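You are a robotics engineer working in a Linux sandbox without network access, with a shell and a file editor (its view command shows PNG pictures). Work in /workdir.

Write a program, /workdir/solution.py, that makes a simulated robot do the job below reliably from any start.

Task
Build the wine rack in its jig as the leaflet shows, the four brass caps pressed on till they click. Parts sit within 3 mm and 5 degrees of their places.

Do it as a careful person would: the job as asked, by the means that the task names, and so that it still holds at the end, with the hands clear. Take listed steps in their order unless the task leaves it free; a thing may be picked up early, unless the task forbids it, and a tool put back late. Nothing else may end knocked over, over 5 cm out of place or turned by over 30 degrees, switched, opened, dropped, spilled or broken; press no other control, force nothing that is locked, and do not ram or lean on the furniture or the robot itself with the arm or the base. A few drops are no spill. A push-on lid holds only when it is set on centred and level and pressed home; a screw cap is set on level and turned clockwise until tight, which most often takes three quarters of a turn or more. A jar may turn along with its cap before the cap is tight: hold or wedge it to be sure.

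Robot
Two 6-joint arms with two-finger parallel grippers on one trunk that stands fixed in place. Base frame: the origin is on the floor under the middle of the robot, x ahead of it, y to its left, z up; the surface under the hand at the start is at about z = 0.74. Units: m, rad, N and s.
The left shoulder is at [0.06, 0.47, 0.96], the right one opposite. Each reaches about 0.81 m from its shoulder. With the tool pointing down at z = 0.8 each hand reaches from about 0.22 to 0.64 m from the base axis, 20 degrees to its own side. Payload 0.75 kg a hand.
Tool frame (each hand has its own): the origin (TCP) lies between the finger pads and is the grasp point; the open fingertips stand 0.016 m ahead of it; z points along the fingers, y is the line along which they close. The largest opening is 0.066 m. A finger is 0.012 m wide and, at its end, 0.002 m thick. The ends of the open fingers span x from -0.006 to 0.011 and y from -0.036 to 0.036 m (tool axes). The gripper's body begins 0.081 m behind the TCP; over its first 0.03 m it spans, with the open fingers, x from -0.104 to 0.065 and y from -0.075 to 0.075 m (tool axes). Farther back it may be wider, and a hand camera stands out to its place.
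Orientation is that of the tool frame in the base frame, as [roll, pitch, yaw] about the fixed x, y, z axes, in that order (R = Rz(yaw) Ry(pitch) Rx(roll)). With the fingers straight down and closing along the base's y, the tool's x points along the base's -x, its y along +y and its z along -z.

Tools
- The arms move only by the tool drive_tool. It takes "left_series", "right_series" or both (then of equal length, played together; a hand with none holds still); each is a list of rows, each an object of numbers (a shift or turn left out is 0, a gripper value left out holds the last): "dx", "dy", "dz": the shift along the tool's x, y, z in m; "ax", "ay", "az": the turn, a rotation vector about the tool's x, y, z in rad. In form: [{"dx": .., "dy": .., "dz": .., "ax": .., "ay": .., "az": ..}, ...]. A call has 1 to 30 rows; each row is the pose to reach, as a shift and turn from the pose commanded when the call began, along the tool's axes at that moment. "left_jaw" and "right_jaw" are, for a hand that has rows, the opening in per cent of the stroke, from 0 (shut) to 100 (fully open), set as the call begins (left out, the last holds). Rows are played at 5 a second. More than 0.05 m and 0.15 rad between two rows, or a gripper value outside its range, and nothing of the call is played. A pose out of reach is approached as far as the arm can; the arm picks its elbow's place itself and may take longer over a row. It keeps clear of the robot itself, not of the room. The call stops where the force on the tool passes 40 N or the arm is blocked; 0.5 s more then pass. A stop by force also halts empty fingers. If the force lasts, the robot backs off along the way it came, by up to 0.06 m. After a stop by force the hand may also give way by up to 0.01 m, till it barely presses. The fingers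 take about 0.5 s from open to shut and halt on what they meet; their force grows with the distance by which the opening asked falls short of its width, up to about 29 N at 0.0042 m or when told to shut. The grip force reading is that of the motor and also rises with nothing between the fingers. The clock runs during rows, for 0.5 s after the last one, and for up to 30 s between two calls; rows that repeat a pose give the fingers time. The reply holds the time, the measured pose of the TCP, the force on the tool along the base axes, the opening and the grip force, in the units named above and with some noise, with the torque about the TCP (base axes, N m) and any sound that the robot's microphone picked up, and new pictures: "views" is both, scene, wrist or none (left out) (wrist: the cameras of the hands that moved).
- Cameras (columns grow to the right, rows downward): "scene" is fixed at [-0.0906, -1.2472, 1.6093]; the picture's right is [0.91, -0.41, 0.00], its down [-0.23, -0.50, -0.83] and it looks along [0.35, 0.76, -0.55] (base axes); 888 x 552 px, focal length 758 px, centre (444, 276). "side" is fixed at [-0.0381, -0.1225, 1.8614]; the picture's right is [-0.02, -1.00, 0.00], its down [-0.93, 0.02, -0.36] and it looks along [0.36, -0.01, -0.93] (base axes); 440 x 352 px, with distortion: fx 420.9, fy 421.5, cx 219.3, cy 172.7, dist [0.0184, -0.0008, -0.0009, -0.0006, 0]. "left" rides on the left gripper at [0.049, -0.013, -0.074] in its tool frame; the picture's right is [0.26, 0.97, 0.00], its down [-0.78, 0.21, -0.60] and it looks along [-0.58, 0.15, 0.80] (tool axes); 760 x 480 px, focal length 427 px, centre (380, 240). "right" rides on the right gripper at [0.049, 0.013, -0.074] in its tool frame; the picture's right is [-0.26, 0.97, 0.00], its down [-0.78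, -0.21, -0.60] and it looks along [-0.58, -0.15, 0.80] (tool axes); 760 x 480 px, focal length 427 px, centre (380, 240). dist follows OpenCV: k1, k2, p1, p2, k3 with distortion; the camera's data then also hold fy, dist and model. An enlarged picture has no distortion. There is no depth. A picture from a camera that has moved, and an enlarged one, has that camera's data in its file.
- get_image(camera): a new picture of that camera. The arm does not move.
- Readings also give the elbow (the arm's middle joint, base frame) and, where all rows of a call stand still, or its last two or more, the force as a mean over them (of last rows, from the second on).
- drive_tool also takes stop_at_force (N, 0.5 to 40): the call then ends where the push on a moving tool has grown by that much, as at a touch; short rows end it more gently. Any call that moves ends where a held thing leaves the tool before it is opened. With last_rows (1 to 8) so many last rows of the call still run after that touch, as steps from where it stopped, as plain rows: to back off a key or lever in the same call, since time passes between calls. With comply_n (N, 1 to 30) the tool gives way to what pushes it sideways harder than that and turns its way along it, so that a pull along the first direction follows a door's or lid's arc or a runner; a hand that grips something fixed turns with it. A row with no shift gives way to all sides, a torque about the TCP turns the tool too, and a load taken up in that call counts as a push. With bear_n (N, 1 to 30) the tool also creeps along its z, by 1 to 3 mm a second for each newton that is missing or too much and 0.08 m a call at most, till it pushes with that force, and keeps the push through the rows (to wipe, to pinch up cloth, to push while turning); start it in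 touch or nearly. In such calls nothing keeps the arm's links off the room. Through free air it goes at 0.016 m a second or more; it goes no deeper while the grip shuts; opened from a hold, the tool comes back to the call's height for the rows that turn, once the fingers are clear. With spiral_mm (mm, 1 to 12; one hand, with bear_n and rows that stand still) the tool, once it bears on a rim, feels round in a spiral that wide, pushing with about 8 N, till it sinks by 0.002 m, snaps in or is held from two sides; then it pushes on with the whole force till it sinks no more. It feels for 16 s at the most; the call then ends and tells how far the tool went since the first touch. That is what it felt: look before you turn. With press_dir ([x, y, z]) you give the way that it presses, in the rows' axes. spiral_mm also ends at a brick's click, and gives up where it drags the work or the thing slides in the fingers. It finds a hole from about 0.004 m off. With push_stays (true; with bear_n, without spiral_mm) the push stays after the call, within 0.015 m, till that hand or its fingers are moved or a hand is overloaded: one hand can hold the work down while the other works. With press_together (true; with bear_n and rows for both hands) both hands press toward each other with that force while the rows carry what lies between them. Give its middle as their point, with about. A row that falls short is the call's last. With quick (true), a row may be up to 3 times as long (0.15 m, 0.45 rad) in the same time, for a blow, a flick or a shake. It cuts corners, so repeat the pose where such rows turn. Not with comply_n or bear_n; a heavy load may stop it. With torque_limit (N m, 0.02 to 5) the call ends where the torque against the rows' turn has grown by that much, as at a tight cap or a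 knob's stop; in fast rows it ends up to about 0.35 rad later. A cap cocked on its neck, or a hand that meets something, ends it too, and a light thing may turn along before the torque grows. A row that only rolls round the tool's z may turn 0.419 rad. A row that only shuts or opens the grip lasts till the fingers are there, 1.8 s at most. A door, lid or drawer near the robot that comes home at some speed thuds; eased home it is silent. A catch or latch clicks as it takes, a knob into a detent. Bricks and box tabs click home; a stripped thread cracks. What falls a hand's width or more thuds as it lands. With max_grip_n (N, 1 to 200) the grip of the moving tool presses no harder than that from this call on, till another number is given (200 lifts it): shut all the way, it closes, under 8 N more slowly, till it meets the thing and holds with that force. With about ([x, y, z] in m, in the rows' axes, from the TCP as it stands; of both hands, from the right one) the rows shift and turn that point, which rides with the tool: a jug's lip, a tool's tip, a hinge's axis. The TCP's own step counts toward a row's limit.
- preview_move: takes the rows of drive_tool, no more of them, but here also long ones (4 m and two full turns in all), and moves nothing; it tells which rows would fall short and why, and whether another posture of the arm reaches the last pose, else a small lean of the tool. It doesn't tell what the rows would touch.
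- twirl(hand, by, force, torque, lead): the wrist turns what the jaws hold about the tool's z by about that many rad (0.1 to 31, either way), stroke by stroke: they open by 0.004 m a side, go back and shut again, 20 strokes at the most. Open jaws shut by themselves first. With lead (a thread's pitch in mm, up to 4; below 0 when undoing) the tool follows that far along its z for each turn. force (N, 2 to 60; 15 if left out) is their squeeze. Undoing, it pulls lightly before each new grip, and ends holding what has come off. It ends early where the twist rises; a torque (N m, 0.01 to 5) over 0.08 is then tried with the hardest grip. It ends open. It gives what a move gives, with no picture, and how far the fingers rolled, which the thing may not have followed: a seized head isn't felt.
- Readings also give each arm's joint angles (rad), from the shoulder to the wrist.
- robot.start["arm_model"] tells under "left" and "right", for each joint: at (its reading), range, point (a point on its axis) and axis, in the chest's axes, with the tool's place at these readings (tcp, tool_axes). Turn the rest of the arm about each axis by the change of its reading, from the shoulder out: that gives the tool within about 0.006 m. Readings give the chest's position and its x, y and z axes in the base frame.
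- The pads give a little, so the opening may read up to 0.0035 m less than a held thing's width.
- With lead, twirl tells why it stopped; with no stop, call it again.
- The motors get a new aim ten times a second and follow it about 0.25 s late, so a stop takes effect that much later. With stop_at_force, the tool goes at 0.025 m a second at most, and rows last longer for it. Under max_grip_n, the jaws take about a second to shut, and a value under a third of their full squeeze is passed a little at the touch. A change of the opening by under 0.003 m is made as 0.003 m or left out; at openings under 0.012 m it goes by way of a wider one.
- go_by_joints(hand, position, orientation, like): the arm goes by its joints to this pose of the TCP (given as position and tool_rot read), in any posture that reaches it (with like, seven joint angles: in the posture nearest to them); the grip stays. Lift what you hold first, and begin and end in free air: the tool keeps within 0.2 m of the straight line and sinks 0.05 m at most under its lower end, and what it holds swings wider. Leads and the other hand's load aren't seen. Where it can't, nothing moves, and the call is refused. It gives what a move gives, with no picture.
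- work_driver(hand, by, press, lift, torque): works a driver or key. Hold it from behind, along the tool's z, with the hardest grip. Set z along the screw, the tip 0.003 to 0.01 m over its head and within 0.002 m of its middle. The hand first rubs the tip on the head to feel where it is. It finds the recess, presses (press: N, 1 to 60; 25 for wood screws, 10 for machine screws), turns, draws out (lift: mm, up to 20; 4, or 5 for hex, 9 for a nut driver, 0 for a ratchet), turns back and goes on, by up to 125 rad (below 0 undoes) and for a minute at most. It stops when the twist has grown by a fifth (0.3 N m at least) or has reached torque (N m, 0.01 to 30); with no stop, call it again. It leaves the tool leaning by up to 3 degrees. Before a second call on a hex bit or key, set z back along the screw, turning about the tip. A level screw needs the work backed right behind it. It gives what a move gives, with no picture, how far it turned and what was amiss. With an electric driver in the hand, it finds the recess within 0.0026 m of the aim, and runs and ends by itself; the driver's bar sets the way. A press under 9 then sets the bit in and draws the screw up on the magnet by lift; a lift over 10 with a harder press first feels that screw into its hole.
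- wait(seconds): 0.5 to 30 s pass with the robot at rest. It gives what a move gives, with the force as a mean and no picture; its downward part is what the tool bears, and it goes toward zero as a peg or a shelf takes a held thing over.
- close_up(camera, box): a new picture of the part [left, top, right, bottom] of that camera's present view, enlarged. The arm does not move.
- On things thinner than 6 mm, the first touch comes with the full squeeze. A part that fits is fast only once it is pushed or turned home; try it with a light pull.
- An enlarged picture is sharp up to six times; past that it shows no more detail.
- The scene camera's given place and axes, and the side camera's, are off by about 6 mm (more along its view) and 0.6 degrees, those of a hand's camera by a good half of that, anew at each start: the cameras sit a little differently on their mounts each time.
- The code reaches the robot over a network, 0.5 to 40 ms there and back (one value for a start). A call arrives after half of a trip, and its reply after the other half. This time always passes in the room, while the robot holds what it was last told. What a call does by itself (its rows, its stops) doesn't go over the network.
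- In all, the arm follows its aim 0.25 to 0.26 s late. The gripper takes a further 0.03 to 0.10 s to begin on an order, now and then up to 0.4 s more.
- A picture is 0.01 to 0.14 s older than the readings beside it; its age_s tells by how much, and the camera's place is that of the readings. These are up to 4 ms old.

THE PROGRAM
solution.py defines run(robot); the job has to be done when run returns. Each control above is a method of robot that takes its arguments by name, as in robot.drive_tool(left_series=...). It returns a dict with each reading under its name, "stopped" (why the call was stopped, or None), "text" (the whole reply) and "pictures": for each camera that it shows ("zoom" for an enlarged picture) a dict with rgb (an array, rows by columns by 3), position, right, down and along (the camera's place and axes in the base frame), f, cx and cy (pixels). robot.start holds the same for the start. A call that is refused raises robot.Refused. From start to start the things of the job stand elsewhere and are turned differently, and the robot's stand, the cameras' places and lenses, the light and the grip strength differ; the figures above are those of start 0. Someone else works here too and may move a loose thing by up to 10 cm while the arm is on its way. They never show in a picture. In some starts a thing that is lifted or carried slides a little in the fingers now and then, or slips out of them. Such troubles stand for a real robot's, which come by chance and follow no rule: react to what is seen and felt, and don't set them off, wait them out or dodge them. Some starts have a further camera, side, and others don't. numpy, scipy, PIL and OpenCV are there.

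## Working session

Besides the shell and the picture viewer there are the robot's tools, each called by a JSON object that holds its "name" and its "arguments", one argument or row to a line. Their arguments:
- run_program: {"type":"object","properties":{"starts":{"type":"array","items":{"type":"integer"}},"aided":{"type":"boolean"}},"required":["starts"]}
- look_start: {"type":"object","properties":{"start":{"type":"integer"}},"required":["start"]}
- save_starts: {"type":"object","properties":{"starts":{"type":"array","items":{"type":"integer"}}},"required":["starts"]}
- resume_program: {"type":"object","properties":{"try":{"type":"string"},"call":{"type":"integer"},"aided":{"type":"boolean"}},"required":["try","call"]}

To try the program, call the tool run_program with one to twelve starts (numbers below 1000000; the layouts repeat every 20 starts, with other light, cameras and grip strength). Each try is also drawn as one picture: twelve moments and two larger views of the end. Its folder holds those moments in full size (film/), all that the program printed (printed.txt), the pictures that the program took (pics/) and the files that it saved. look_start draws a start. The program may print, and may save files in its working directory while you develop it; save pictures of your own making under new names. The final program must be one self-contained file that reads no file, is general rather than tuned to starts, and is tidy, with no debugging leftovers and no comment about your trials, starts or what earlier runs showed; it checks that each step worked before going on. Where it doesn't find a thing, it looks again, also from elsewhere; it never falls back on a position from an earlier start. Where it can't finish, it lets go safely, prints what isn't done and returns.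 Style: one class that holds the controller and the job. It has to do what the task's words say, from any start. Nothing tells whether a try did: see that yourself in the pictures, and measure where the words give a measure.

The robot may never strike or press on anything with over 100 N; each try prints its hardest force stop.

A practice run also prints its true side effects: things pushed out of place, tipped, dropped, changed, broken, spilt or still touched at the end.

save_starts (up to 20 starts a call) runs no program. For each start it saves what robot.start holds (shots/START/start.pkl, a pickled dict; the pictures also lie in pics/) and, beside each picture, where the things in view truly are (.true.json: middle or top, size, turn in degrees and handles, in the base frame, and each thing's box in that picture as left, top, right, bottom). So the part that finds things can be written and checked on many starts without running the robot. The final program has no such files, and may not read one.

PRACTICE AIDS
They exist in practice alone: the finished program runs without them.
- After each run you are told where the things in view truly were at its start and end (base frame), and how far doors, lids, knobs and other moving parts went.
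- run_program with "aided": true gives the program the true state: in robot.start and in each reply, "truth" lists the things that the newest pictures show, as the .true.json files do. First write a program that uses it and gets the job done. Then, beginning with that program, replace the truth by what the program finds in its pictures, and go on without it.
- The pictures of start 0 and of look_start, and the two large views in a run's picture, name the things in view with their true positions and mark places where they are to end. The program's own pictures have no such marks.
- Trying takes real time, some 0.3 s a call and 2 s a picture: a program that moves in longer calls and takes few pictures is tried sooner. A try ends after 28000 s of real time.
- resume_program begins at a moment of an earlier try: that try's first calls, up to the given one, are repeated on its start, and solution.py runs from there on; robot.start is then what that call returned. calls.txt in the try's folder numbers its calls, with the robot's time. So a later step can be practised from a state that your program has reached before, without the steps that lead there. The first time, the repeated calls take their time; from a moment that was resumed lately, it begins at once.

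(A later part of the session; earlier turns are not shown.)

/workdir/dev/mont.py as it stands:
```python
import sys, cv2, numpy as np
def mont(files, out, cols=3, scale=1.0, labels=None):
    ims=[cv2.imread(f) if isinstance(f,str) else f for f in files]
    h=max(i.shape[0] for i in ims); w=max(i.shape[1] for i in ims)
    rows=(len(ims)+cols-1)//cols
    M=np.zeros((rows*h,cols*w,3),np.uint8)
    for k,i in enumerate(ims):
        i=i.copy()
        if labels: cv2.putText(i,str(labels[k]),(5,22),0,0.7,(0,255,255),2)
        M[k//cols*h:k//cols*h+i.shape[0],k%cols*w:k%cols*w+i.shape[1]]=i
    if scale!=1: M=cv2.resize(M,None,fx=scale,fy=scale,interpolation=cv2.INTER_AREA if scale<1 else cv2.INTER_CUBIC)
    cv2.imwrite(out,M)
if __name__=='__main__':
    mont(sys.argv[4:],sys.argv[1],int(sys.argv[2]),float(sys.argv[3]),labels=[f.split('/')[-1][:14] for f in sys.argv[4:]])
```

```bash
cd /workdir/dev; cat src/e_control.py
```

```text
# ---------------------------------------------------------------- the controller and the job

class RackBuilder:
    def __init__(self, robot):
        self.robot = robot
        self.rng = np.random.default_rng(0)
        self.jig = body('jig', shift())
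        self.holder = None
        self.fixtures, self.loose, self.built = [], [], []
        self.seats, self.handy, self.lost = {}, set(), []
        self.clicked, self.fallen, self.setbacks = False, False, 0
        self.ground = np.zeros(MAP_GRID.shape[:2], bool)
        self.table = Frame(shift(z=TABLE_Z), shape=blocks_shape(((-1000, -1000, -200), (1000, 1000, 0))))
        self.keep_out = [Frame(shift(), shape=blocks_shape(((-200, -700, 0), (450, 700, 150))))]
        self.arms = [self.make_arm(name) for name in ('left', 'right')]
        self.read(robot.start)

    # ------------------------------------------------------------ the arms

    def make_arm(self, name):
        """An arm's record. Its hand is the frame that the camera is fixed in, its jaws are the true tool frame."""
        start = self.robot.start
        shoulder = np.add(start['chest position'], start['arm_model'][name]['point'][1])
        hand = Frame(shift())
        jaws = Frame(shift(), MOUNTED, parent=hand)
        picture = start['pictures'][name]
        camera = Frame(inverse(self.reading(start, name)) @ camera_pose(picture), parent=hand)
        return Record(name=name, shoulder=shift(*shoulder), stand=shift(*shoulder - [.44, 0, .74 - TABLE_Z]),
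                      errors=np.zeros(24), cov=np.diag(ARM_ERRORS ** 2), leads=np.zeros((2, 6)),
                      q=np.zeros(6), angles=None, aim=None, width=0, tint=None, held=None,
                      hand=hand, jaws=jaws, camera=camera, lens=lens_of(picture, camera),
                      grip=Frame(shift(), parent=jaws),
                      fingers=[Frame(shift(), None, finger_shape(side), jaws) for side in (-1, 1)],
                      palm=Frame(shift(), None, blocks_shape(*PALM), jaws),
                      forearm=Frame(shift(), shape=blocks_shape(((-330, -30, -30), (30, 30, 30)))),
                      upper_arm=Frame(shift(), shape=blocks_shape(((-30, -35, 0), (60, 35, 330)))),
                      base=Frame(shift(), shape=blocks_shape(((-300, -550, -400), (115, 550, -127)),
                                                             ((-70, -70, -127), (70, 70, 30)))))

    @staticmethod
    def reading(reply, name):
        R = Rotation.from_euler('xyz', reply[name + '_tool_rot']).as_matrix()
        return pose_of(reply[name + '_position'], R)

    def other(self, arm):
        return self.arms[arm is self.arms[0]]

    def read(self, reply):
        self.clicked |= any(word in (reply.get('heard') or '') for word in ('snap', 'click'))
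        for arm in self.arms:
            arm.width, arm.angles = reply[arm.name + '_width'], list(reply[arm.name + '_joint angles'])
            self.set_joints(arm, self.reading(reply, arm.name))

    def set_joints(self, arm, read_pose):
        q = posture(inverse(arm.shoulder) @ read_pose, .6057)[0]
        kept = np.r_[np.ones(18), np.full(6, np.exp(-.05 - np.abs(q - arm.q).sum() / .4))]
        arm.errors *= kept
        arm.cov = arm.cov * np.outer(kept, kept) + np.diag((1 - kept ** 2) * ARM_ERRORS ** 2)
        arm.q = q
        self.pose_arm(arm)

    def pose_arm(self, arm):
        """Brings the arm's frames into line with its joints and with what is known of its errors."""
        frames, J = self.true_links(arm, arm.q), error_jacobian(arm.q + arm.errors[:6])
        arm.upper_arm.pose, arm.forearm.pose, arm.hand.pose = frames[1], frames[3], frames[6]
        arm.hand.cov = J @ arm.cov @ J.T
        arm.base.pose = arm.stand @ step_pose(arm.errors[6:12])
        for finger, side in zip(arm.fingers, (-1, 1)):
            finger.pose = shift(y=side * arm.width / 2)

    @staticmethod
    def true_links(arm, q):
        frames = [arm.stand @ step_pose(arm.errors[6:12]) @ T for T in links(q + arm.errors[:6])]
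        return frames[:6] + [frames[6] @ step_pose(arm.errors[12:18] + arm.errors[18:])]

    def jaws_at(self, arm, q):
        return self.true_links(arm, q)[6] @ arm.jaws.pose

    @staticmethod
    def joints_for(arm, jaws):
        """The joint readings that put the jaws at these poses, and by how much the arm falls short."""
        tool = step_pose(arm.errors[12:18] + arm.errors[18:]) @ arm.jaws.pose
        q, short = posture(inverse(arm.base.pose) @ jaws @ inverse(tool))
        return q - arm.errors[:6], short

    def learn(self, arm, expected, cov):
        """Takes a hand pose found in pictures into the estimate of the arm's errors."""
        gain = arm.cov @ error_jacobian(arm.q + arm.errors[:6]).T @ np.linalg.inv(arm.hand.cov)
        arm.errors += gain @ pose_step(inverse(expected) @ arm.hand.pose)
        arm.cov -= gain @ (arm.hand.cov - cov) @ gain.T
        self.pose_arm(arm)

    def sync(self, arm):
        """Makes the robot's command one that holds the arm where it is."""
        aim, arm.leads = arm.q + leads(arm.q).mean(0), np.zeros((2, 6))
        T = arm.shoulder @ links(aim)[6]
        try:
            self.read(self.robot.go_by_joints(hand=arm.name, position=T[:3, 3].tolist(), like=arm.angles,
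                                              orientation=Rotation.from_matrix(T[:3, :3]).as_euler('xyz').tolist()))
        except self.robot.Refused:
            aim = arm.q if arm.aim is None else arm.aim
        arm.aim = aim

    def play(self, arm, aims, **options):
        """Commands these joint angles one after the other; gives the last reply. Falling short counts as a stop."""
        if arm.aim is None:
            self.sync(arm)
        rows = [arm.aim]
        for aim in aims:
            step = pose_step(inverse(links(rows[-1])[6]) @ links(aim)[6])
            count = int(max(np.linalg.norm(step[:3]) / .045, np.linalg.norm(step[3:]) / .135)) + 1
            rows += list(np.linspace(rows[-1], aim, count + 1)[1:])
        for first in range(1, len(rows), 20):
            poses = inverse(links(arm.aim)[6]) @ links(rows[first:first + 20])[6]
            series = [dict(zip(('dx', 'dy', 'dz', 'ax', 'ay', 'az'), pose_step(T).tolist())) for T in poses]
            reply = self.robot.drive_tool(**{arm.name + '_series': series}, **options)
            self.read(reply)
            arm.aim = rows[first:first + 20][-1]
            if reply['stopped'] or 'out of reach' in reply['text'] or np.abs(arm.aim - arm.q).max() > .25:
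                arm.aim = None
                return {**reply, 'stopped': True}
        return reply

    def drive(self, arm, path, learning=False, **options):
        """Leads the joints through the path, each commanded ahead by its friction, and lets them rest there."""
        q, side, aims = arm.q, np.full(6, -1), []
        for goal in path:
            moves = np.abs(goal - q) > 6e-4
            side, q = np.where(moves, goal > q, side), np.where(moves, goal, q)
            lead = leads(q) + arm.leads
            aims.append(q + np.where(side < 0, lead.mean(0), lead[side, np.arange(6)]))
        reply = self.play(arm, aims + [aims[-1], q + lead.mean(0)], **options)
        if learning and not reply['stopped']:
            for joint in np.flatnonzero(side >= 0):
                lead[side[joint], joint] += .5 * np.clip(q - arm.q, -.01, .01)[joint]
            arm.leads = np.clip(np.sort(lead, 0) - leads(q), -.02, .02)
        return reply

    def set_jaws(self, arm, width):
        self.play(arm, [arm.q if arm.aim is None else arm.aim] * 3, **{arm.name + '_jaw': percent(width)})

    def line(self, arm, goal, gap=.01, start=None):
        """The path that takes the jaws straight to a pose."""
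        now = world(arm.jaws) if start is None else start
        step = pose_step(inverse(now) @ goal)
        count = int(max(np.linalg.norm(step[:3]) / gap, np.linalg.norm(step[3:]) / (4 * gap))) + 1
        return self.joints_for(arm, np.array([now @ step_pose(step * k / count) for k in range(1, count + 1)]))[0]

    def miss(self, arm, goal):
        """How far the fingertips, or the held part's marks, are from where this pose of the jaws puts them."""
        points = np.array([[0, 0, .016]])
        if arm.held:
            points = carry(arm.grip.pose @ arm.held.pose, arm.held.shape.marks)
        return carry(goal, points) - carry(world(arm.jaws), points)

    def settle(self, arm, goal, within=.5 * MM, tries=5):
        """Goes straight to a pose and corrects till it is there; tells whether it is."""
        for _ in range(tries):
            if self.drive(arm, self.line(arm, goal), learning=True)['stopped']:
                return False
            if np.linalg.norm(self.miss(arm, goal) * [1, 1, .6], axis=1).max() < within:
                return True
        return np.linalg.norm(self.miss(arm, goal), axis=1).max() < 4 * within

    # ------------------------------------------------------------ keeping clear

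    def things(self):
        return self.fixtures + self.built + self.loose + [arm.held for arm in self.arms if arm.held]

    @staticmethod
    def parts_of(arm):
        return arm.fingers + [arm.palm, arm.forearm, arm.upper_arm]

    def obstacles(self):
        return [self.table] + self.fixtures + self.built + self.loose + self.keep_out + [arm.base for arm in self.arms]

    def room(self, arm, q, width, obstacles, load=None, enough=.02):
        """For each posture, the least distance of the hand, the forearm and a load from the obstacles."""
        points, radii = hand_balls(width)
        if load is not None:
            cover = np.concatenate([skin(box(*limits), .016) for limits in load.shape.boxes])
            points = np.r_[points, carry(arm.grip.pose @ load.pose, cover)]
            radii = np.r_[radii, np.zeros(len(cover))]
        frames = self.true_links(arm, q)
        forearm = carry(frames[3], np.outer(np.linspace(-FOREARM, 0, 9), [1, 0, 0]))
        least = clearance(np.concatenate([carry(frames[6] @ arm.jaws.pose, points), forearm], 1),
                          np.r_[radii, np.full(9, .042)], obstacles, enough)
        if arm.base in obstacles:  # The robot keeps off its body by its readings, not by where it truly is.
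            least = np.minimum(least, clearance(carry(arm.base.pose @ links(q)[6], points), radii, [arm.base], enough))
        return least

    def ways(self, arm, goal):
        """Paths of the joints to a posture that go up, across and down: plain ones first, then with side steps."""
        ends = self.jaws_at(arm, np.array([arm.q, goal]))
        ways = [(np.zeros((2, 3)), extra) for extra in (0, .03, .06, .1, .15, .2, .26)]
        ways += [(-ends[:, :3, 2] * self.rng.uniform(0, .1, (2, 1)) + self.rng.normal(size=(2, 3)) * [k, k, k / 3],
                  self.rng.uniform(0, .2)) for k in np.linspace(0, .06, 60)]
        for sidesteps, extra in ways:
            aside = [shift(*step) @ T for step, T in zip(sidesteps, ends)]
            raised = [shift(z=max(T[2, 3] for T in aside) + extra - T[2, 3]) @ T for T in aside]
            stops = self.joints_for(arm, np.array([aside[0], *raised, aside[1]]))[0]
            stops = [arm.q, *np.clip(stops, JOINT_LO, JOINT_HI), goal]
            path = []
            for a, b in zip(stops, stops[1:]):
                step = pose_step(inverse(links(a)[6]) @ links(b)[6])
                count = max(np.linalg.norm(step[:3]) / .015, np.abs(b - a).max() / .055)
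                path += list(np.linspace(a, b, int(count) + 2)[1:]) if count > .2 else []
            yield np.array(path + [goal])

    def route(self, arm, goal, width):
        """A clear path of the joints to a posture, or None. Near its ends it may be as tight as they are."""
        def room(q):
            return np.minimum(self.room(arm, q, width, self.obstacles(), arm.held),
                              self.room(arm, q, width, self.parts_of(self.other(arm)), arm.held, .04) - .02)

        ends = np.array([arm.q, goal])
        at_ends, best, most = np.minimum(room(ends), 0) - 4 * MM, None, 0
        for attempt, path in enumerate(self.ways(arm, goal)):
            apart = (self.jaws_at(arm, path)[:, None] - self.jaws_at(arm, ends)) * [.04, .04, .04, 1]
            wanted, has = (at_ends + .2 * np.linalg.norm(apart, axis=(2, 3))).min(1), room(path)
            if (has > np.minimum(wanted, .012)).all():
                return path
            tightest = has[wanted > 0].min(initial=.012)
            if (has > np.minimum(wanted, .003)).all() and tightest > most:
                best, most = path, tightest
            if attempt > 20 and most > .004:
                break
        return best

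    def follow(self, arm, path, **options):
        """Drives along a route; tells whether it came to the end."""
        if self.drive(arm, np.r_[path[:1], path[2:-2:2], path[-2:]], **options)['stopped']:
            return False
        self.sync(arm)
        off = pose_step(inverse(links(arm.q)[6]) @ links(path[-1])[6])
        return np.linalg.norm(off[:3]) < .025 and np.linalg.norm(off[3:]) < .12

    def travel(self, arm, postures, width=None):
        """Takes the arm to the first posture, the other arm making way for them all; tells whether it got there."""
        other, opening = self.other(arm), width or arm.width
        for last in (False, True):
            clear = self.room(arm, np.array(postures), opening, self.parts_of(other), arm.held, .04).min() > .025
            path = self.route(arm, postures[0], opening) if clear else None
            if path is not None:
                return self.follow(arm, path, **{arm.name + '_jaw': percent(width)} if width else {})
            if last or other.held or not self.make_way(other):
                return False

    def make_way(self, arm):
        """Folds the arm away on its own side; tells whether it moved there."""
        rest = np.array([.15 if arm.name == 'right' else -.15, -.45, 2.1, 0, 1.3, np.clip(arm.q[5], -1.5, 1.5)])
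        path = self.route(arm, rest, arm.width) if np.abs(arm.q - rest).max() > .1 else None
        return path is not None and self.follow(arm, path)

    # ------------------------------------------------------------ looking

    def picture(self, arm, focus=None, zoom=1):
        """A view from a hand's camera, enlarged about a pixel if one is given."""
        if zoom == 1:
            picture = self.robot.get_image(camera=arm.name)['pictures'][arm.name]
        else:
            half = arm.lens.size / zoom / 2
            middle = np.clip(focus, half, arm.lens.size - half)
            corners = np.r_[middle - half, middle + half].round().astype(int).tolist()
            picture = self.robot.close_up(camera=arm.name, box=corners)['pictures']['zoom']
        rgb = picture['rgb'].astype(np.float32)
        if arm.tint is None:
            arm.tint = table_tone(rgb)
        chance = materials(cv2.resize(rgb, None, fx=.5, fy=.5, interpolation=cv2.INTER_AREA), arm.tint)
        return Record(rgb=rgb, chance=chance, tint=arm.tint, arm=arm, **vars(lens_of(picture, arm.camera)),
                      blinds=arm.fingers + self.parts_of(self.other(arm)))

    @staticmethod
    def freeze(view):
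        """The view as it is now, no longer following the arms."""
        return Record(**{**vars(view), 'camera': Frame(world(view.camera)),
                         'blinds': [Frame(world(part), shape=part.shape) for part in view.blinds]})

    def viewpoints(self, arm, eyes, target, raised=12 * DEG):
        """Clear postures in which the camera looks at the target from one of the eyes, the handiest first."""
        along = unit(target - np.asarray(eyes))
        right = unit(np.cross(along, [0, 1, .01]))
        sights = np.array([pose_of(eye, np.c_[r, np.cross(a, r), a]) for eye, r, a in zip(eyes, right, along)])
        cameras = sights[:, None] @ turn(2, np.arange(18) * 20 * DEG) @ turn(0, -raised)
        q, short = self.joints_for(arm, cameras @ inverse(arm.camera.pose) @ arm.jaws.pose)
        cost = strain(q) + .05 * np.abs(q - arm.q).sum(-1) + np.where(short > 0, np.inf, 0)
        use = np.argsort(cost, 1)[:, :3]
        q, cost = np.take_along_axis(q, use[..., None], 1).reshape(-1, 6), np.take_along_axis(cost, use, 1).ravel()
        q = q[np.argsort(cost)[:np.isfinite(cost).sum()]]
        return q[self.room(arm, q, STROKE, self.obstacles(), enough=.03) > .025] if len(q) else q

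    def look_from(self, arm, eye, target):
        """A view of the target from about the eye, or None if the arm can't get there."""
        toward = unit((arm.base.pose[:3, 3] - eye) * [1, 1, 0])
        for back in np.arange(0, .2, .04):
            for q in self.viewpoints(arm, [eye + back * toward], target)[:2]:
                if self.travel(arm, [q], STROKE):
                    return self.picture(arm)
        return None

    def observe(self, views, part=None, thorough=False):
        """Fits the hands and the known things to the views and learns from it; tells whether they and the part show."""
        things, hands = self.things(), [view.arm.hand for view in views]
        moves = {thing: thing.parent or thing for thing in things if thing not in self.fixtures}
        free = hands + list(moves.values())
        before = [frame.pose for frame in free]
        prior = [self.seats.get(frame, frame).pose for frame in free]
        still = [thing for thing in things if thing is not part and thing.parent is None]
        mover, best = moves.get(part, Frame(shift())), None
        cov = mover.cov
        for attempt in range(4):
            for view, hand in zip(views, hands):
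                for _ in range(2 if attempt > 1 or np.trace(hand.cov[:3, :3]) > (3 * MM) ** 2 else 0):
                    search(view, still, things, [hand], self.rng)
            if part and attempt:
                mover.cov = cov + attempt ** 2 * (SLIDE if part.parent else lying(part.pose, 4, 2))
                search(views[attempt % len(views) - 1], [part], things, [mover], self.rng, 600)
            result = fit(views, things, things, free, prior, (14, 8, 5, 3))
            result.poses, result.total = [frame.pose for frame in free], result.found.sum()
            steps = [(pose_step(inverse(pose) @ hand.pose), hand.cov) for pose, hand in zip(before, hands)]
            likely = all(step @ np.linalg.solve(doubt + spread(2, .4), step) < 60 for step, doubt in steps)
            if likely and result.support > .4 and result.total > (1.02 * best.total if best else 0 if part else 30):
                best = result if not part or self.shows(views, part, result) else best
            mover.cov = cov
            for frame, pose in zip(free, before):
                frame.pose = pose
            if best and attempt >= thorough:
                break
        if best is None:
            return False
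        for frame, pose in zip(free, best.poses):
            frame.pose = pose
        for view, pose in zip(views, before):
            self.learn(view.arm, pose, best.cov[view.arm.hand])
        for (thing, mover), found in zip(moves.items(), best.found.sum(0)[len(self.fixtures):]):
            if thing not in self.built and found > 10:
                mover.cov = best.cov[mover] + (CREEP if thing.parent else lying(thing.pose, 1, .4))
        return True

    def shows(self, views, part, result):
        k = self.things().index(part)
        due, found = result.due[:, k].sum(), result.found[:, k].sum()
        colour = max(filled(views, part, self.things()), .7 if part.parent else .55)
        return found > 8 and (found / due * colour ** .5 > SURE or result.crisp[:, k].sum() > .68 * due)

    def locate_jaws(self, view):
        """Finds the wide open fingers in their camera's view: where they were, unless a fresh search does better."""
        jaws, fingers, tries = view.arm.jaws, view.arm.fingers, []
        known = jaws.pose, jaws.cov
        for fresh in (False, True, True):
            jaws.pose, jaws.cov = prior, _ = (shift(), MOUNTED) if fresh else known
            if fresh:
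                search(view, fingers, [], [jaws], self.rng)
            result = fit([view], fingers, [], [jaws], [prior], (10, 6, 4))
            tries.append((result.support - .04 * fresh, jaws.pose, result.cov[jaws] + spread(.2, .03)))
        support, *found = max(tries, key=lambda row: row[0])
        jaws.pose, jaws.cov = found if support > .35 else known
```

```bash
cd /workdir/runs/034_start86/pics; python3 ../../../dev/mont.py /workdir/dev/m1.png 4 0.5 479_right.png 480_zoom.png 485_right.png 486_zoom.png 489_right.png 490_zoom.png 494_left.png 499_left.png 508_left.png 511_left.png 514_left.png 520_right.png 526_left.png 529_left.png 532_left.png 535_left.png
```

```text
(no output)
```

View /workdir/dev/m1.png

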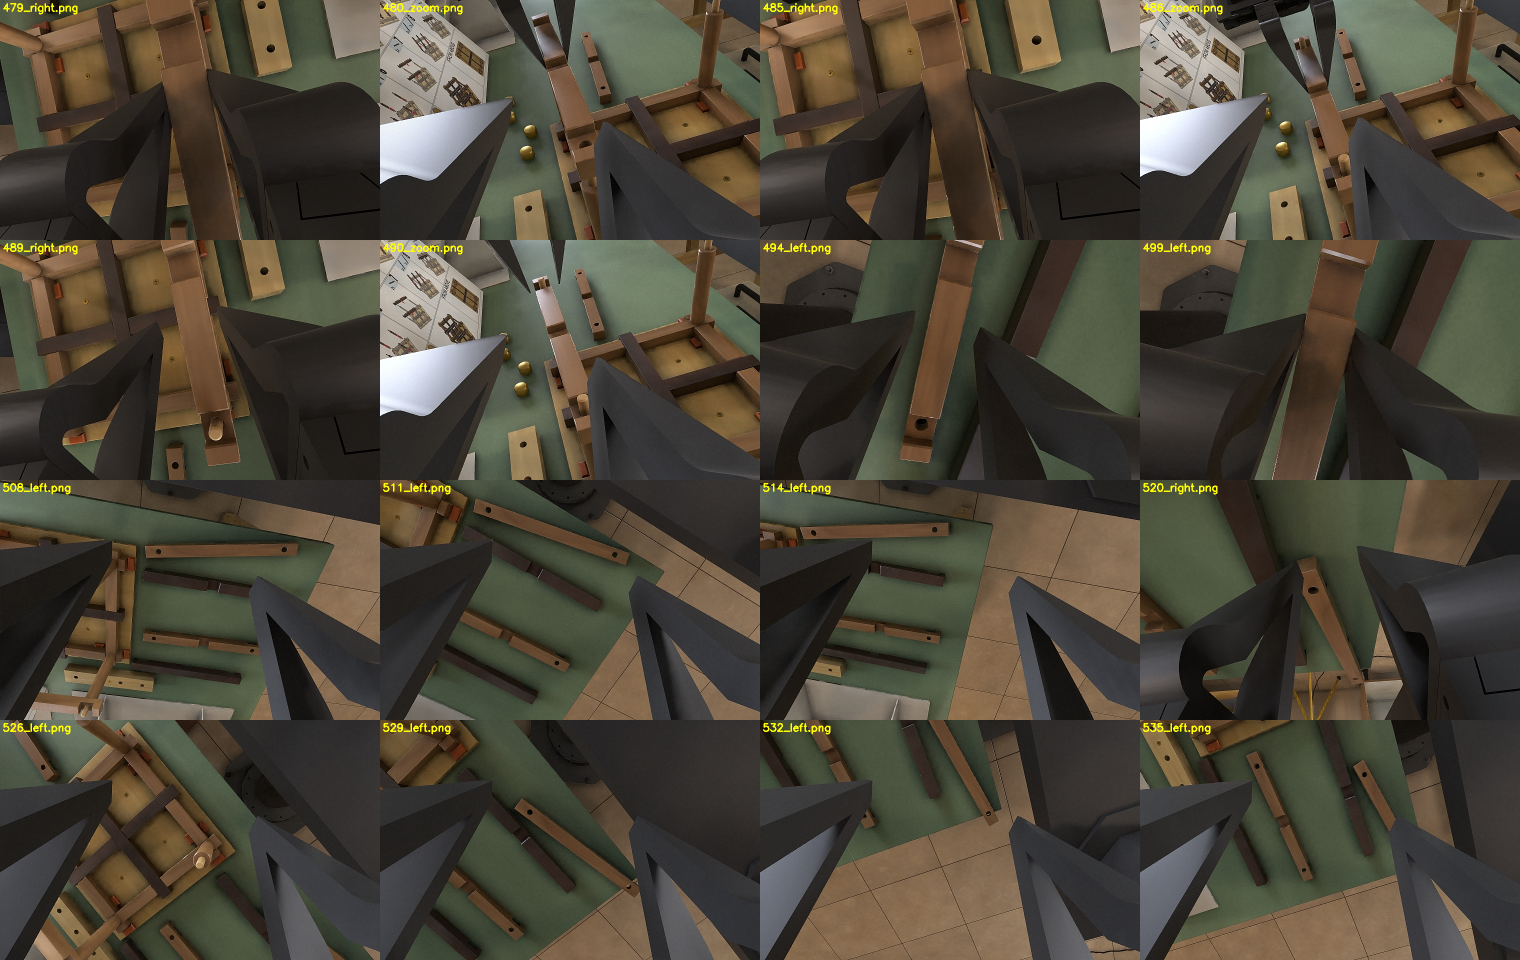

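```bash
cd /workdir/runs/034_start84; awk '{printf "%s:%s:%s ", $1,$2,substr($4,1,3)}' calls.txt | tr ' ' '\n' | sed -n '600,760p' | tr '\n' ' '; echo; ls pics/*.png | xargs -n1 basename | sort -n | awk -F_ '$1>620 && $1<860' | tr '\n' ' '; cat pics/$(ls pics | grep json | tail -1)
```

```text
600:1060.5:get 601:1085.7:dri 602:1090.2:dri 603:1094.8:dri 604:1096.4:dri 605:1097.1:go_ 606:1097.1:get 607:1099.6:dri 608:1101.2:dri 609:1102.5:dri 610:1104.2:dri 611:1104.2:get 612:1109.6:dri 613:1114.1:dri 614:1118.7:dri 615:1122.4:dri 616:1123.1:go_ 617:1127.2:dri 618:1128.0:go_ 619:1128.0:get 620:1128.0:clo 621:1130.6:dri 622:1131.8:dri 623:1131.9:get 624:1131.9:clo 625:1134.5:dri 626:1136.3:dri 627:1138.3:dri 628:1140.1:dri 629:1141.8:dri 630:1143.1:dri 631:1143.2:get 632:1143.2:clo 633:1145.6:dri 634:1146.7:dri 635:1146.8:get 636:1146.8:clo 637:1149.6:dri 638:1151.4:dri 639:1153.1:dri 640:1154.8:dri 641:1156.7:dri 642:1158.0:dri 643:1158.0:get 644:1158.1:clo 645:1160.4:dri 646:1161.5:dri 647:1161.5:get 648:1161.6:clo 649:1164.4:dri 650:1166.1:dri 651:1167.8:dri 652:1169.5:dri 653:1171.3:dri 654:1172.6:dri 655:1172.6:get 656:1172.7:clo 657:1174.8:dri 658:1175.9:dri 659:1177.0:dri 660:1178.2:dri 661:1178.2:get 662:1178.2:clo 663:1181.1:dri 664:1182.8:dri 665:1184.8:dri 666:1186.6:dri 667:1188.4:dri 668:1189.5:dri 669:1189.5:get 670:1189.6:clo 671:1191.7:dri 672:1192.8:dri 673:1194.0:dri 674:1195.1:dri 675:1195.1:get 676:1195.2:clo 677:1197.9:dri 678:1199.6:dri 679:1201.4:dri 680:1203.1:dri 681:1204.8:dri 682:1206.2:dri 683:1206.2:get 684:1206.2:clo 685:1208.2:dri 686:1209.5:dri 687:1210.7:dri 688:1210.7:get 689:1210.7:clo 690:1213.3:dri 691:1215.1:dri 692:1216.8:dri 693:1218.6:dri 694:1220.3:dri 695:1221.7:dri 696:1221.8:get 697:1221.8:clo 698:1223.9:dri 699:1225.0:dri 700:1225.0:get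 701:1225.1:clo 702:1227.6:dri 703:1229.3:dri 704:1231.0:dri 705:1232.8:dri 706:1234.5:dri 707:1235.8:dri 708:1235.9:get 709:1235.9:clo 710:1238.2:dri 711:1239.3:dri 712:1239.3:get 713:1239.3:clo 714:1241.9:dri 715:1244.0:dri 716:1245.7:dri 717:1247.5:dri 718:1249.2:dri 719:1250.7:dri 720:1250.7:get 721:1250.7:clo 722:1252.9:dri 723:1254.0:dri 724:1254.0:get 725:1254.1:clo 726:1256.7:dri 727:1256.8:get 728:1256.8:clo 729:1260.3:dri 730:1260.3:get 731:1260.3:clo 732:1262.9:dri 733:1264.0:dri 734:1265.2:dri 735:1266.3:dri 736:1266.3:get 737:1266.4:clo 738:1269.0:dri 739:1270.8:dri 740:1272.5:dri 741:1274.2:dri 742:1276.0:dri 743:1277.3:dri 744:1283.2:dri 745:1287.8:dri 746:1292.3:dri 747:1296.4:dri 748:1297.1:go_ 749:1297.2:get 750:1298.6:dri 751:1299.8:dri 752:1299.8:get 753:1301.1:dri 754:1302.2:dri 755:1303.5:dri 756:1305.5:dri 757:1305.5:get 758:1310.4:dri 759:1312.0:dri 760:1312.7:go_ 
621_left.png 624_left.png 631_right.png 634_right.png 637_right.png 640_right.png 643_right.png 646_right.png 649_right.png 656_right.png 661_right.png 669_right.png 670_zoom.png 673_right.png 674_zoom.png 682_right.png 683_zoom.png 686_right.png 687_zoom.png 694_right.png 695_zoom.png 698_right.png 699_zoom.png 706_right.png 707_zoom.png 712_right.png 713_zoom.png 720_right.png 721_zoom.png 726_right.png 727_zoom.png 735_right.png 736_zoom.png 740_right.png 741_zoom.png 748_right.png 749_zoom.png 752_right.png 753_zoom.png 760_right.png 761_zoom.png 764_right.png 765_zoom.png 772_right.png 773_zoom.png 776_right.png 777_zoom.png 779_right.png 780_zoom.png 782_right.png 783_zoom.png 788_right.png 789_zoom.png 802_right.png 805_right.png 810_right.png 816_left.png 819_left.png 822_left.png 825_left.png 828_left.png 831_left.png 835_left.png 841_right.png 844_right.png 847_right.png 850_right.png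 853_right.png 856_right.png 859_right.png {"position": [0.5906, -0.2488, 1.1096], "right": [-0.4252, -0.886, -0.1848], "down": [-0.9051, 0.4181, 0.0775], "along": [0.0086, 0.2002, -0.9798], "f": 426.8, "cx": 380.0, "cy": 240.0, "age_s": 0.049}
```

```bash
cd /workdir/runs/034_start84/pics; python3 ../../../dev/mont.py /workdir/dev/m1.png 4 0.5 656_right.png 661_right.png 669_right.png 670_zoom.png 673_right.png 674_zoom.png 682_right.png 683_zoom.png 726_right.png 727_zoom.png 776_right.png 777_zoom.png 788_right.png 789_zoom.png 802_right.png 805_right.png 810_right.png 816_left.png 819_left.png 822_left.png
```

```text
(no output)
```

View /workdir/dev/m1.png

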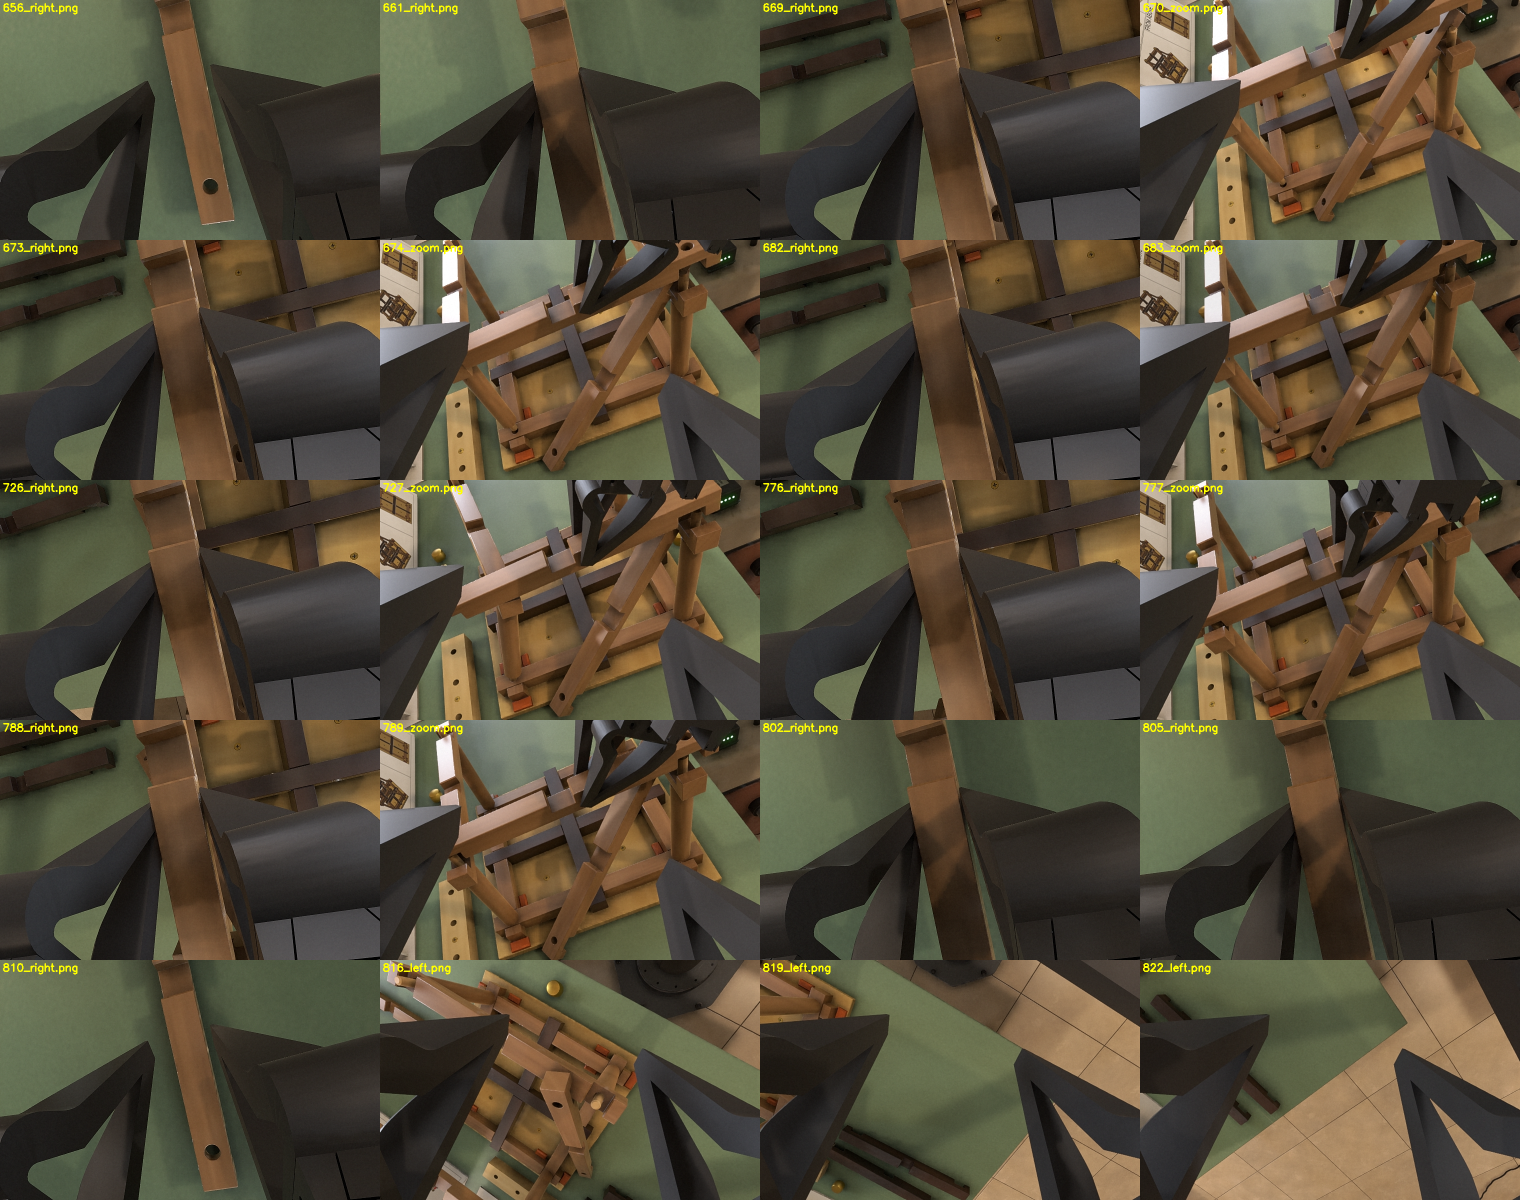

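```bash
cd /workdir/runs/034_start84/pics; ls *.png | sort -n | awk -F_ '$1>555 && $1<660' | tr '\n' ' '; python3 ../../../dev/mont.py /workdir/dev/m1.png 4 0.5 $(ls *.png | sort -n | awk -F_ '$1>560 && $1<625' | head -24)
```

```text
560_left.png 561_zoom.png 567_left.png 568_zoom.png 573_left.png 574_zoom.png 576_left.png 577_zoom.png 579_left.png 580_zoom.png 582_left.png 583_zoom.png 585_left.png 586_zoom.png 597_left.png 600_left.png 603_left.png 606_left.png 609_left.png 612_left.png 615_left.png 618_left.png 621_left.png 624_left.png 631_right.png 634_right.png 637_right.png 640_right.png 643_right.png 646_right.png 649_right.png 656_right.png 
```

View /workdir/dev/m1.png

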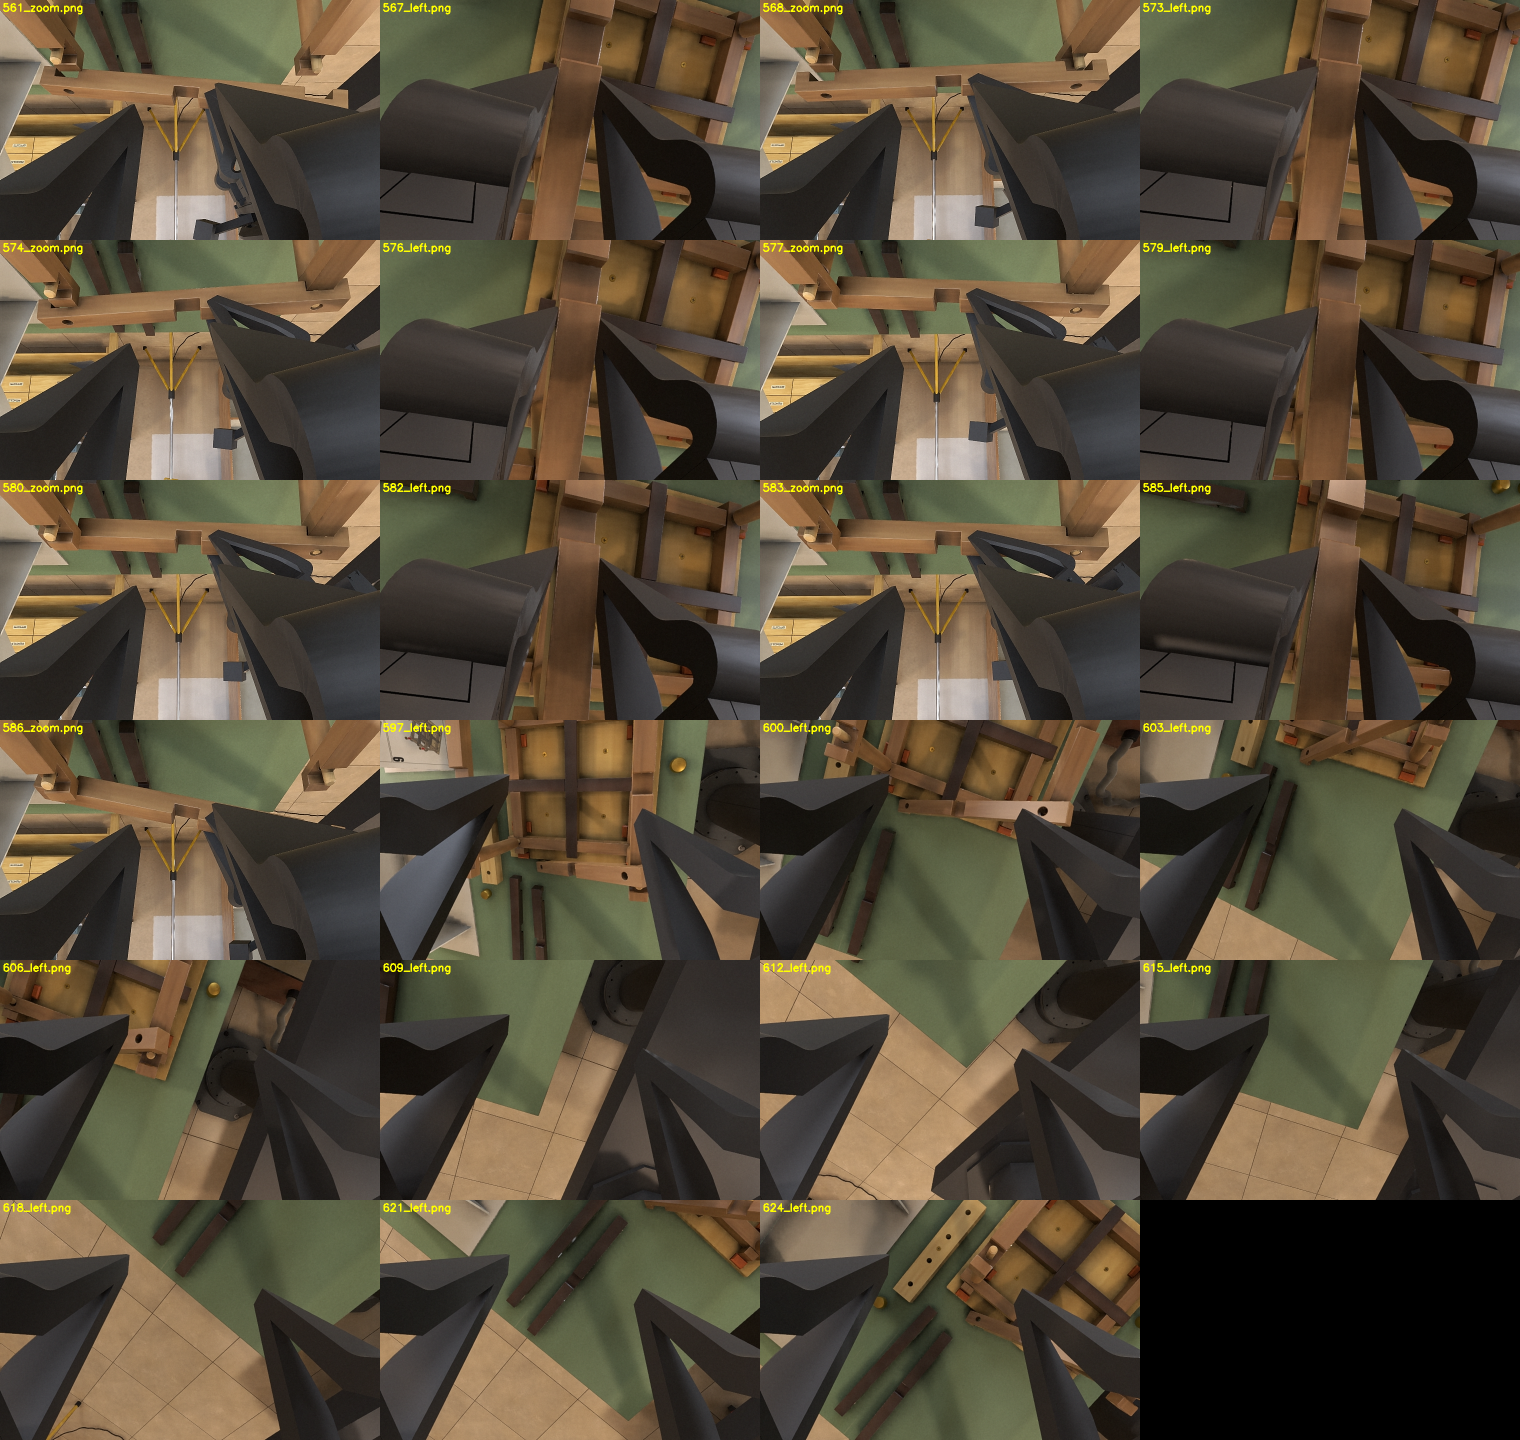

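```bash
cd /workdir/runs/034_start84/pics; ls *.png | sort -n | awk -F_ '$1>525 && $1<562' | tr '\n' ' '; awk '{printf "%s:%s:%s ", $1,$2,substr($4,1,3)}' ../calls.txt | tr ' ' '\n' | sed -n '500,570p' | tr '\n' ' '; python3 - <<'E'
import cv2,sys
sys.path.insert(0,'/workdir/dev')
from mont import mont
import glob,os
fs=sorted([f for f in glob.glob('*_zoom.png') if 545<int(f.split('_')[0])<590],key=lambda f:int(f.split('_')[0]))
mont([cv2.rotate(cv2.imread(f)[40:300],cv2.ROTATE_180) for f in fs],'/workdir/dev/m1.png',2,1,fs)
E
```

```text
527_left.png 528_zoom.png 531_left.png 532_zoom.png 534_left.png 535_zoom.png 537_left.png 538_zoom.png 542_left.png 543_zoom.png 546_left.png 551_left.png 560_left.png 561_zoom.png 500:888.8:get 501:891.3:dri 502:892.9:dri 503:894.2:dri 504:895.9:dri 505:896.0:get 506:901.0:dri 507:905.6:dri 508:910.2:dri 509:912.5:dri 510:913.2:go_ 511:918.4:dri 512:921.9:dri 513:922.6:go_ 514:922.6:get 515:922.7:clo 516:926.1:dri 517:927.2:dri 518:928.6:dri 519:929.7:dri 520:929.7:get 521:929.8:clo 522:932.3:dri 523:934.1:dri 524:935.9:dri 525:937.6:dri 526:937.6:get 527:937.7:clo 528:940.8:dri 529:940.8:get 530:940.9:clo 531:944.4:dri 532:944.4:get 533:944.5:clo 534:947.5:dri 535:947.6:get 536:947.6:clo 537:950.8:dri 538:950.8:get 539:950.8:clo 540:956.2:dri 541:958.5:dri 542:960.3:dri 543:964.5:dri 544:965.2:go_ 545:970.0:dri 546:974.5:dri 547:976.1:dri 548:976.8:go_ 549:976.9:get 550:979.6:dri 551:980.4:go_ 552:980.4:get 553:984.1:dri 554:984.8:go_ 555:984.8:get 556:998.2:dri 557:999.0:go_ 558:999.0:get 559:1002.6:dri 560:1003.3:go_ 561:1003.4:get 562:1006.4:dri 563:1007.1:go_ 564:1007.2:get 565:1010.4:dri 566:1011.1:go_ 567:1011.1:get 568:1014.2:dri 569:1015.0:go_ 570:1015.0:get 
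```

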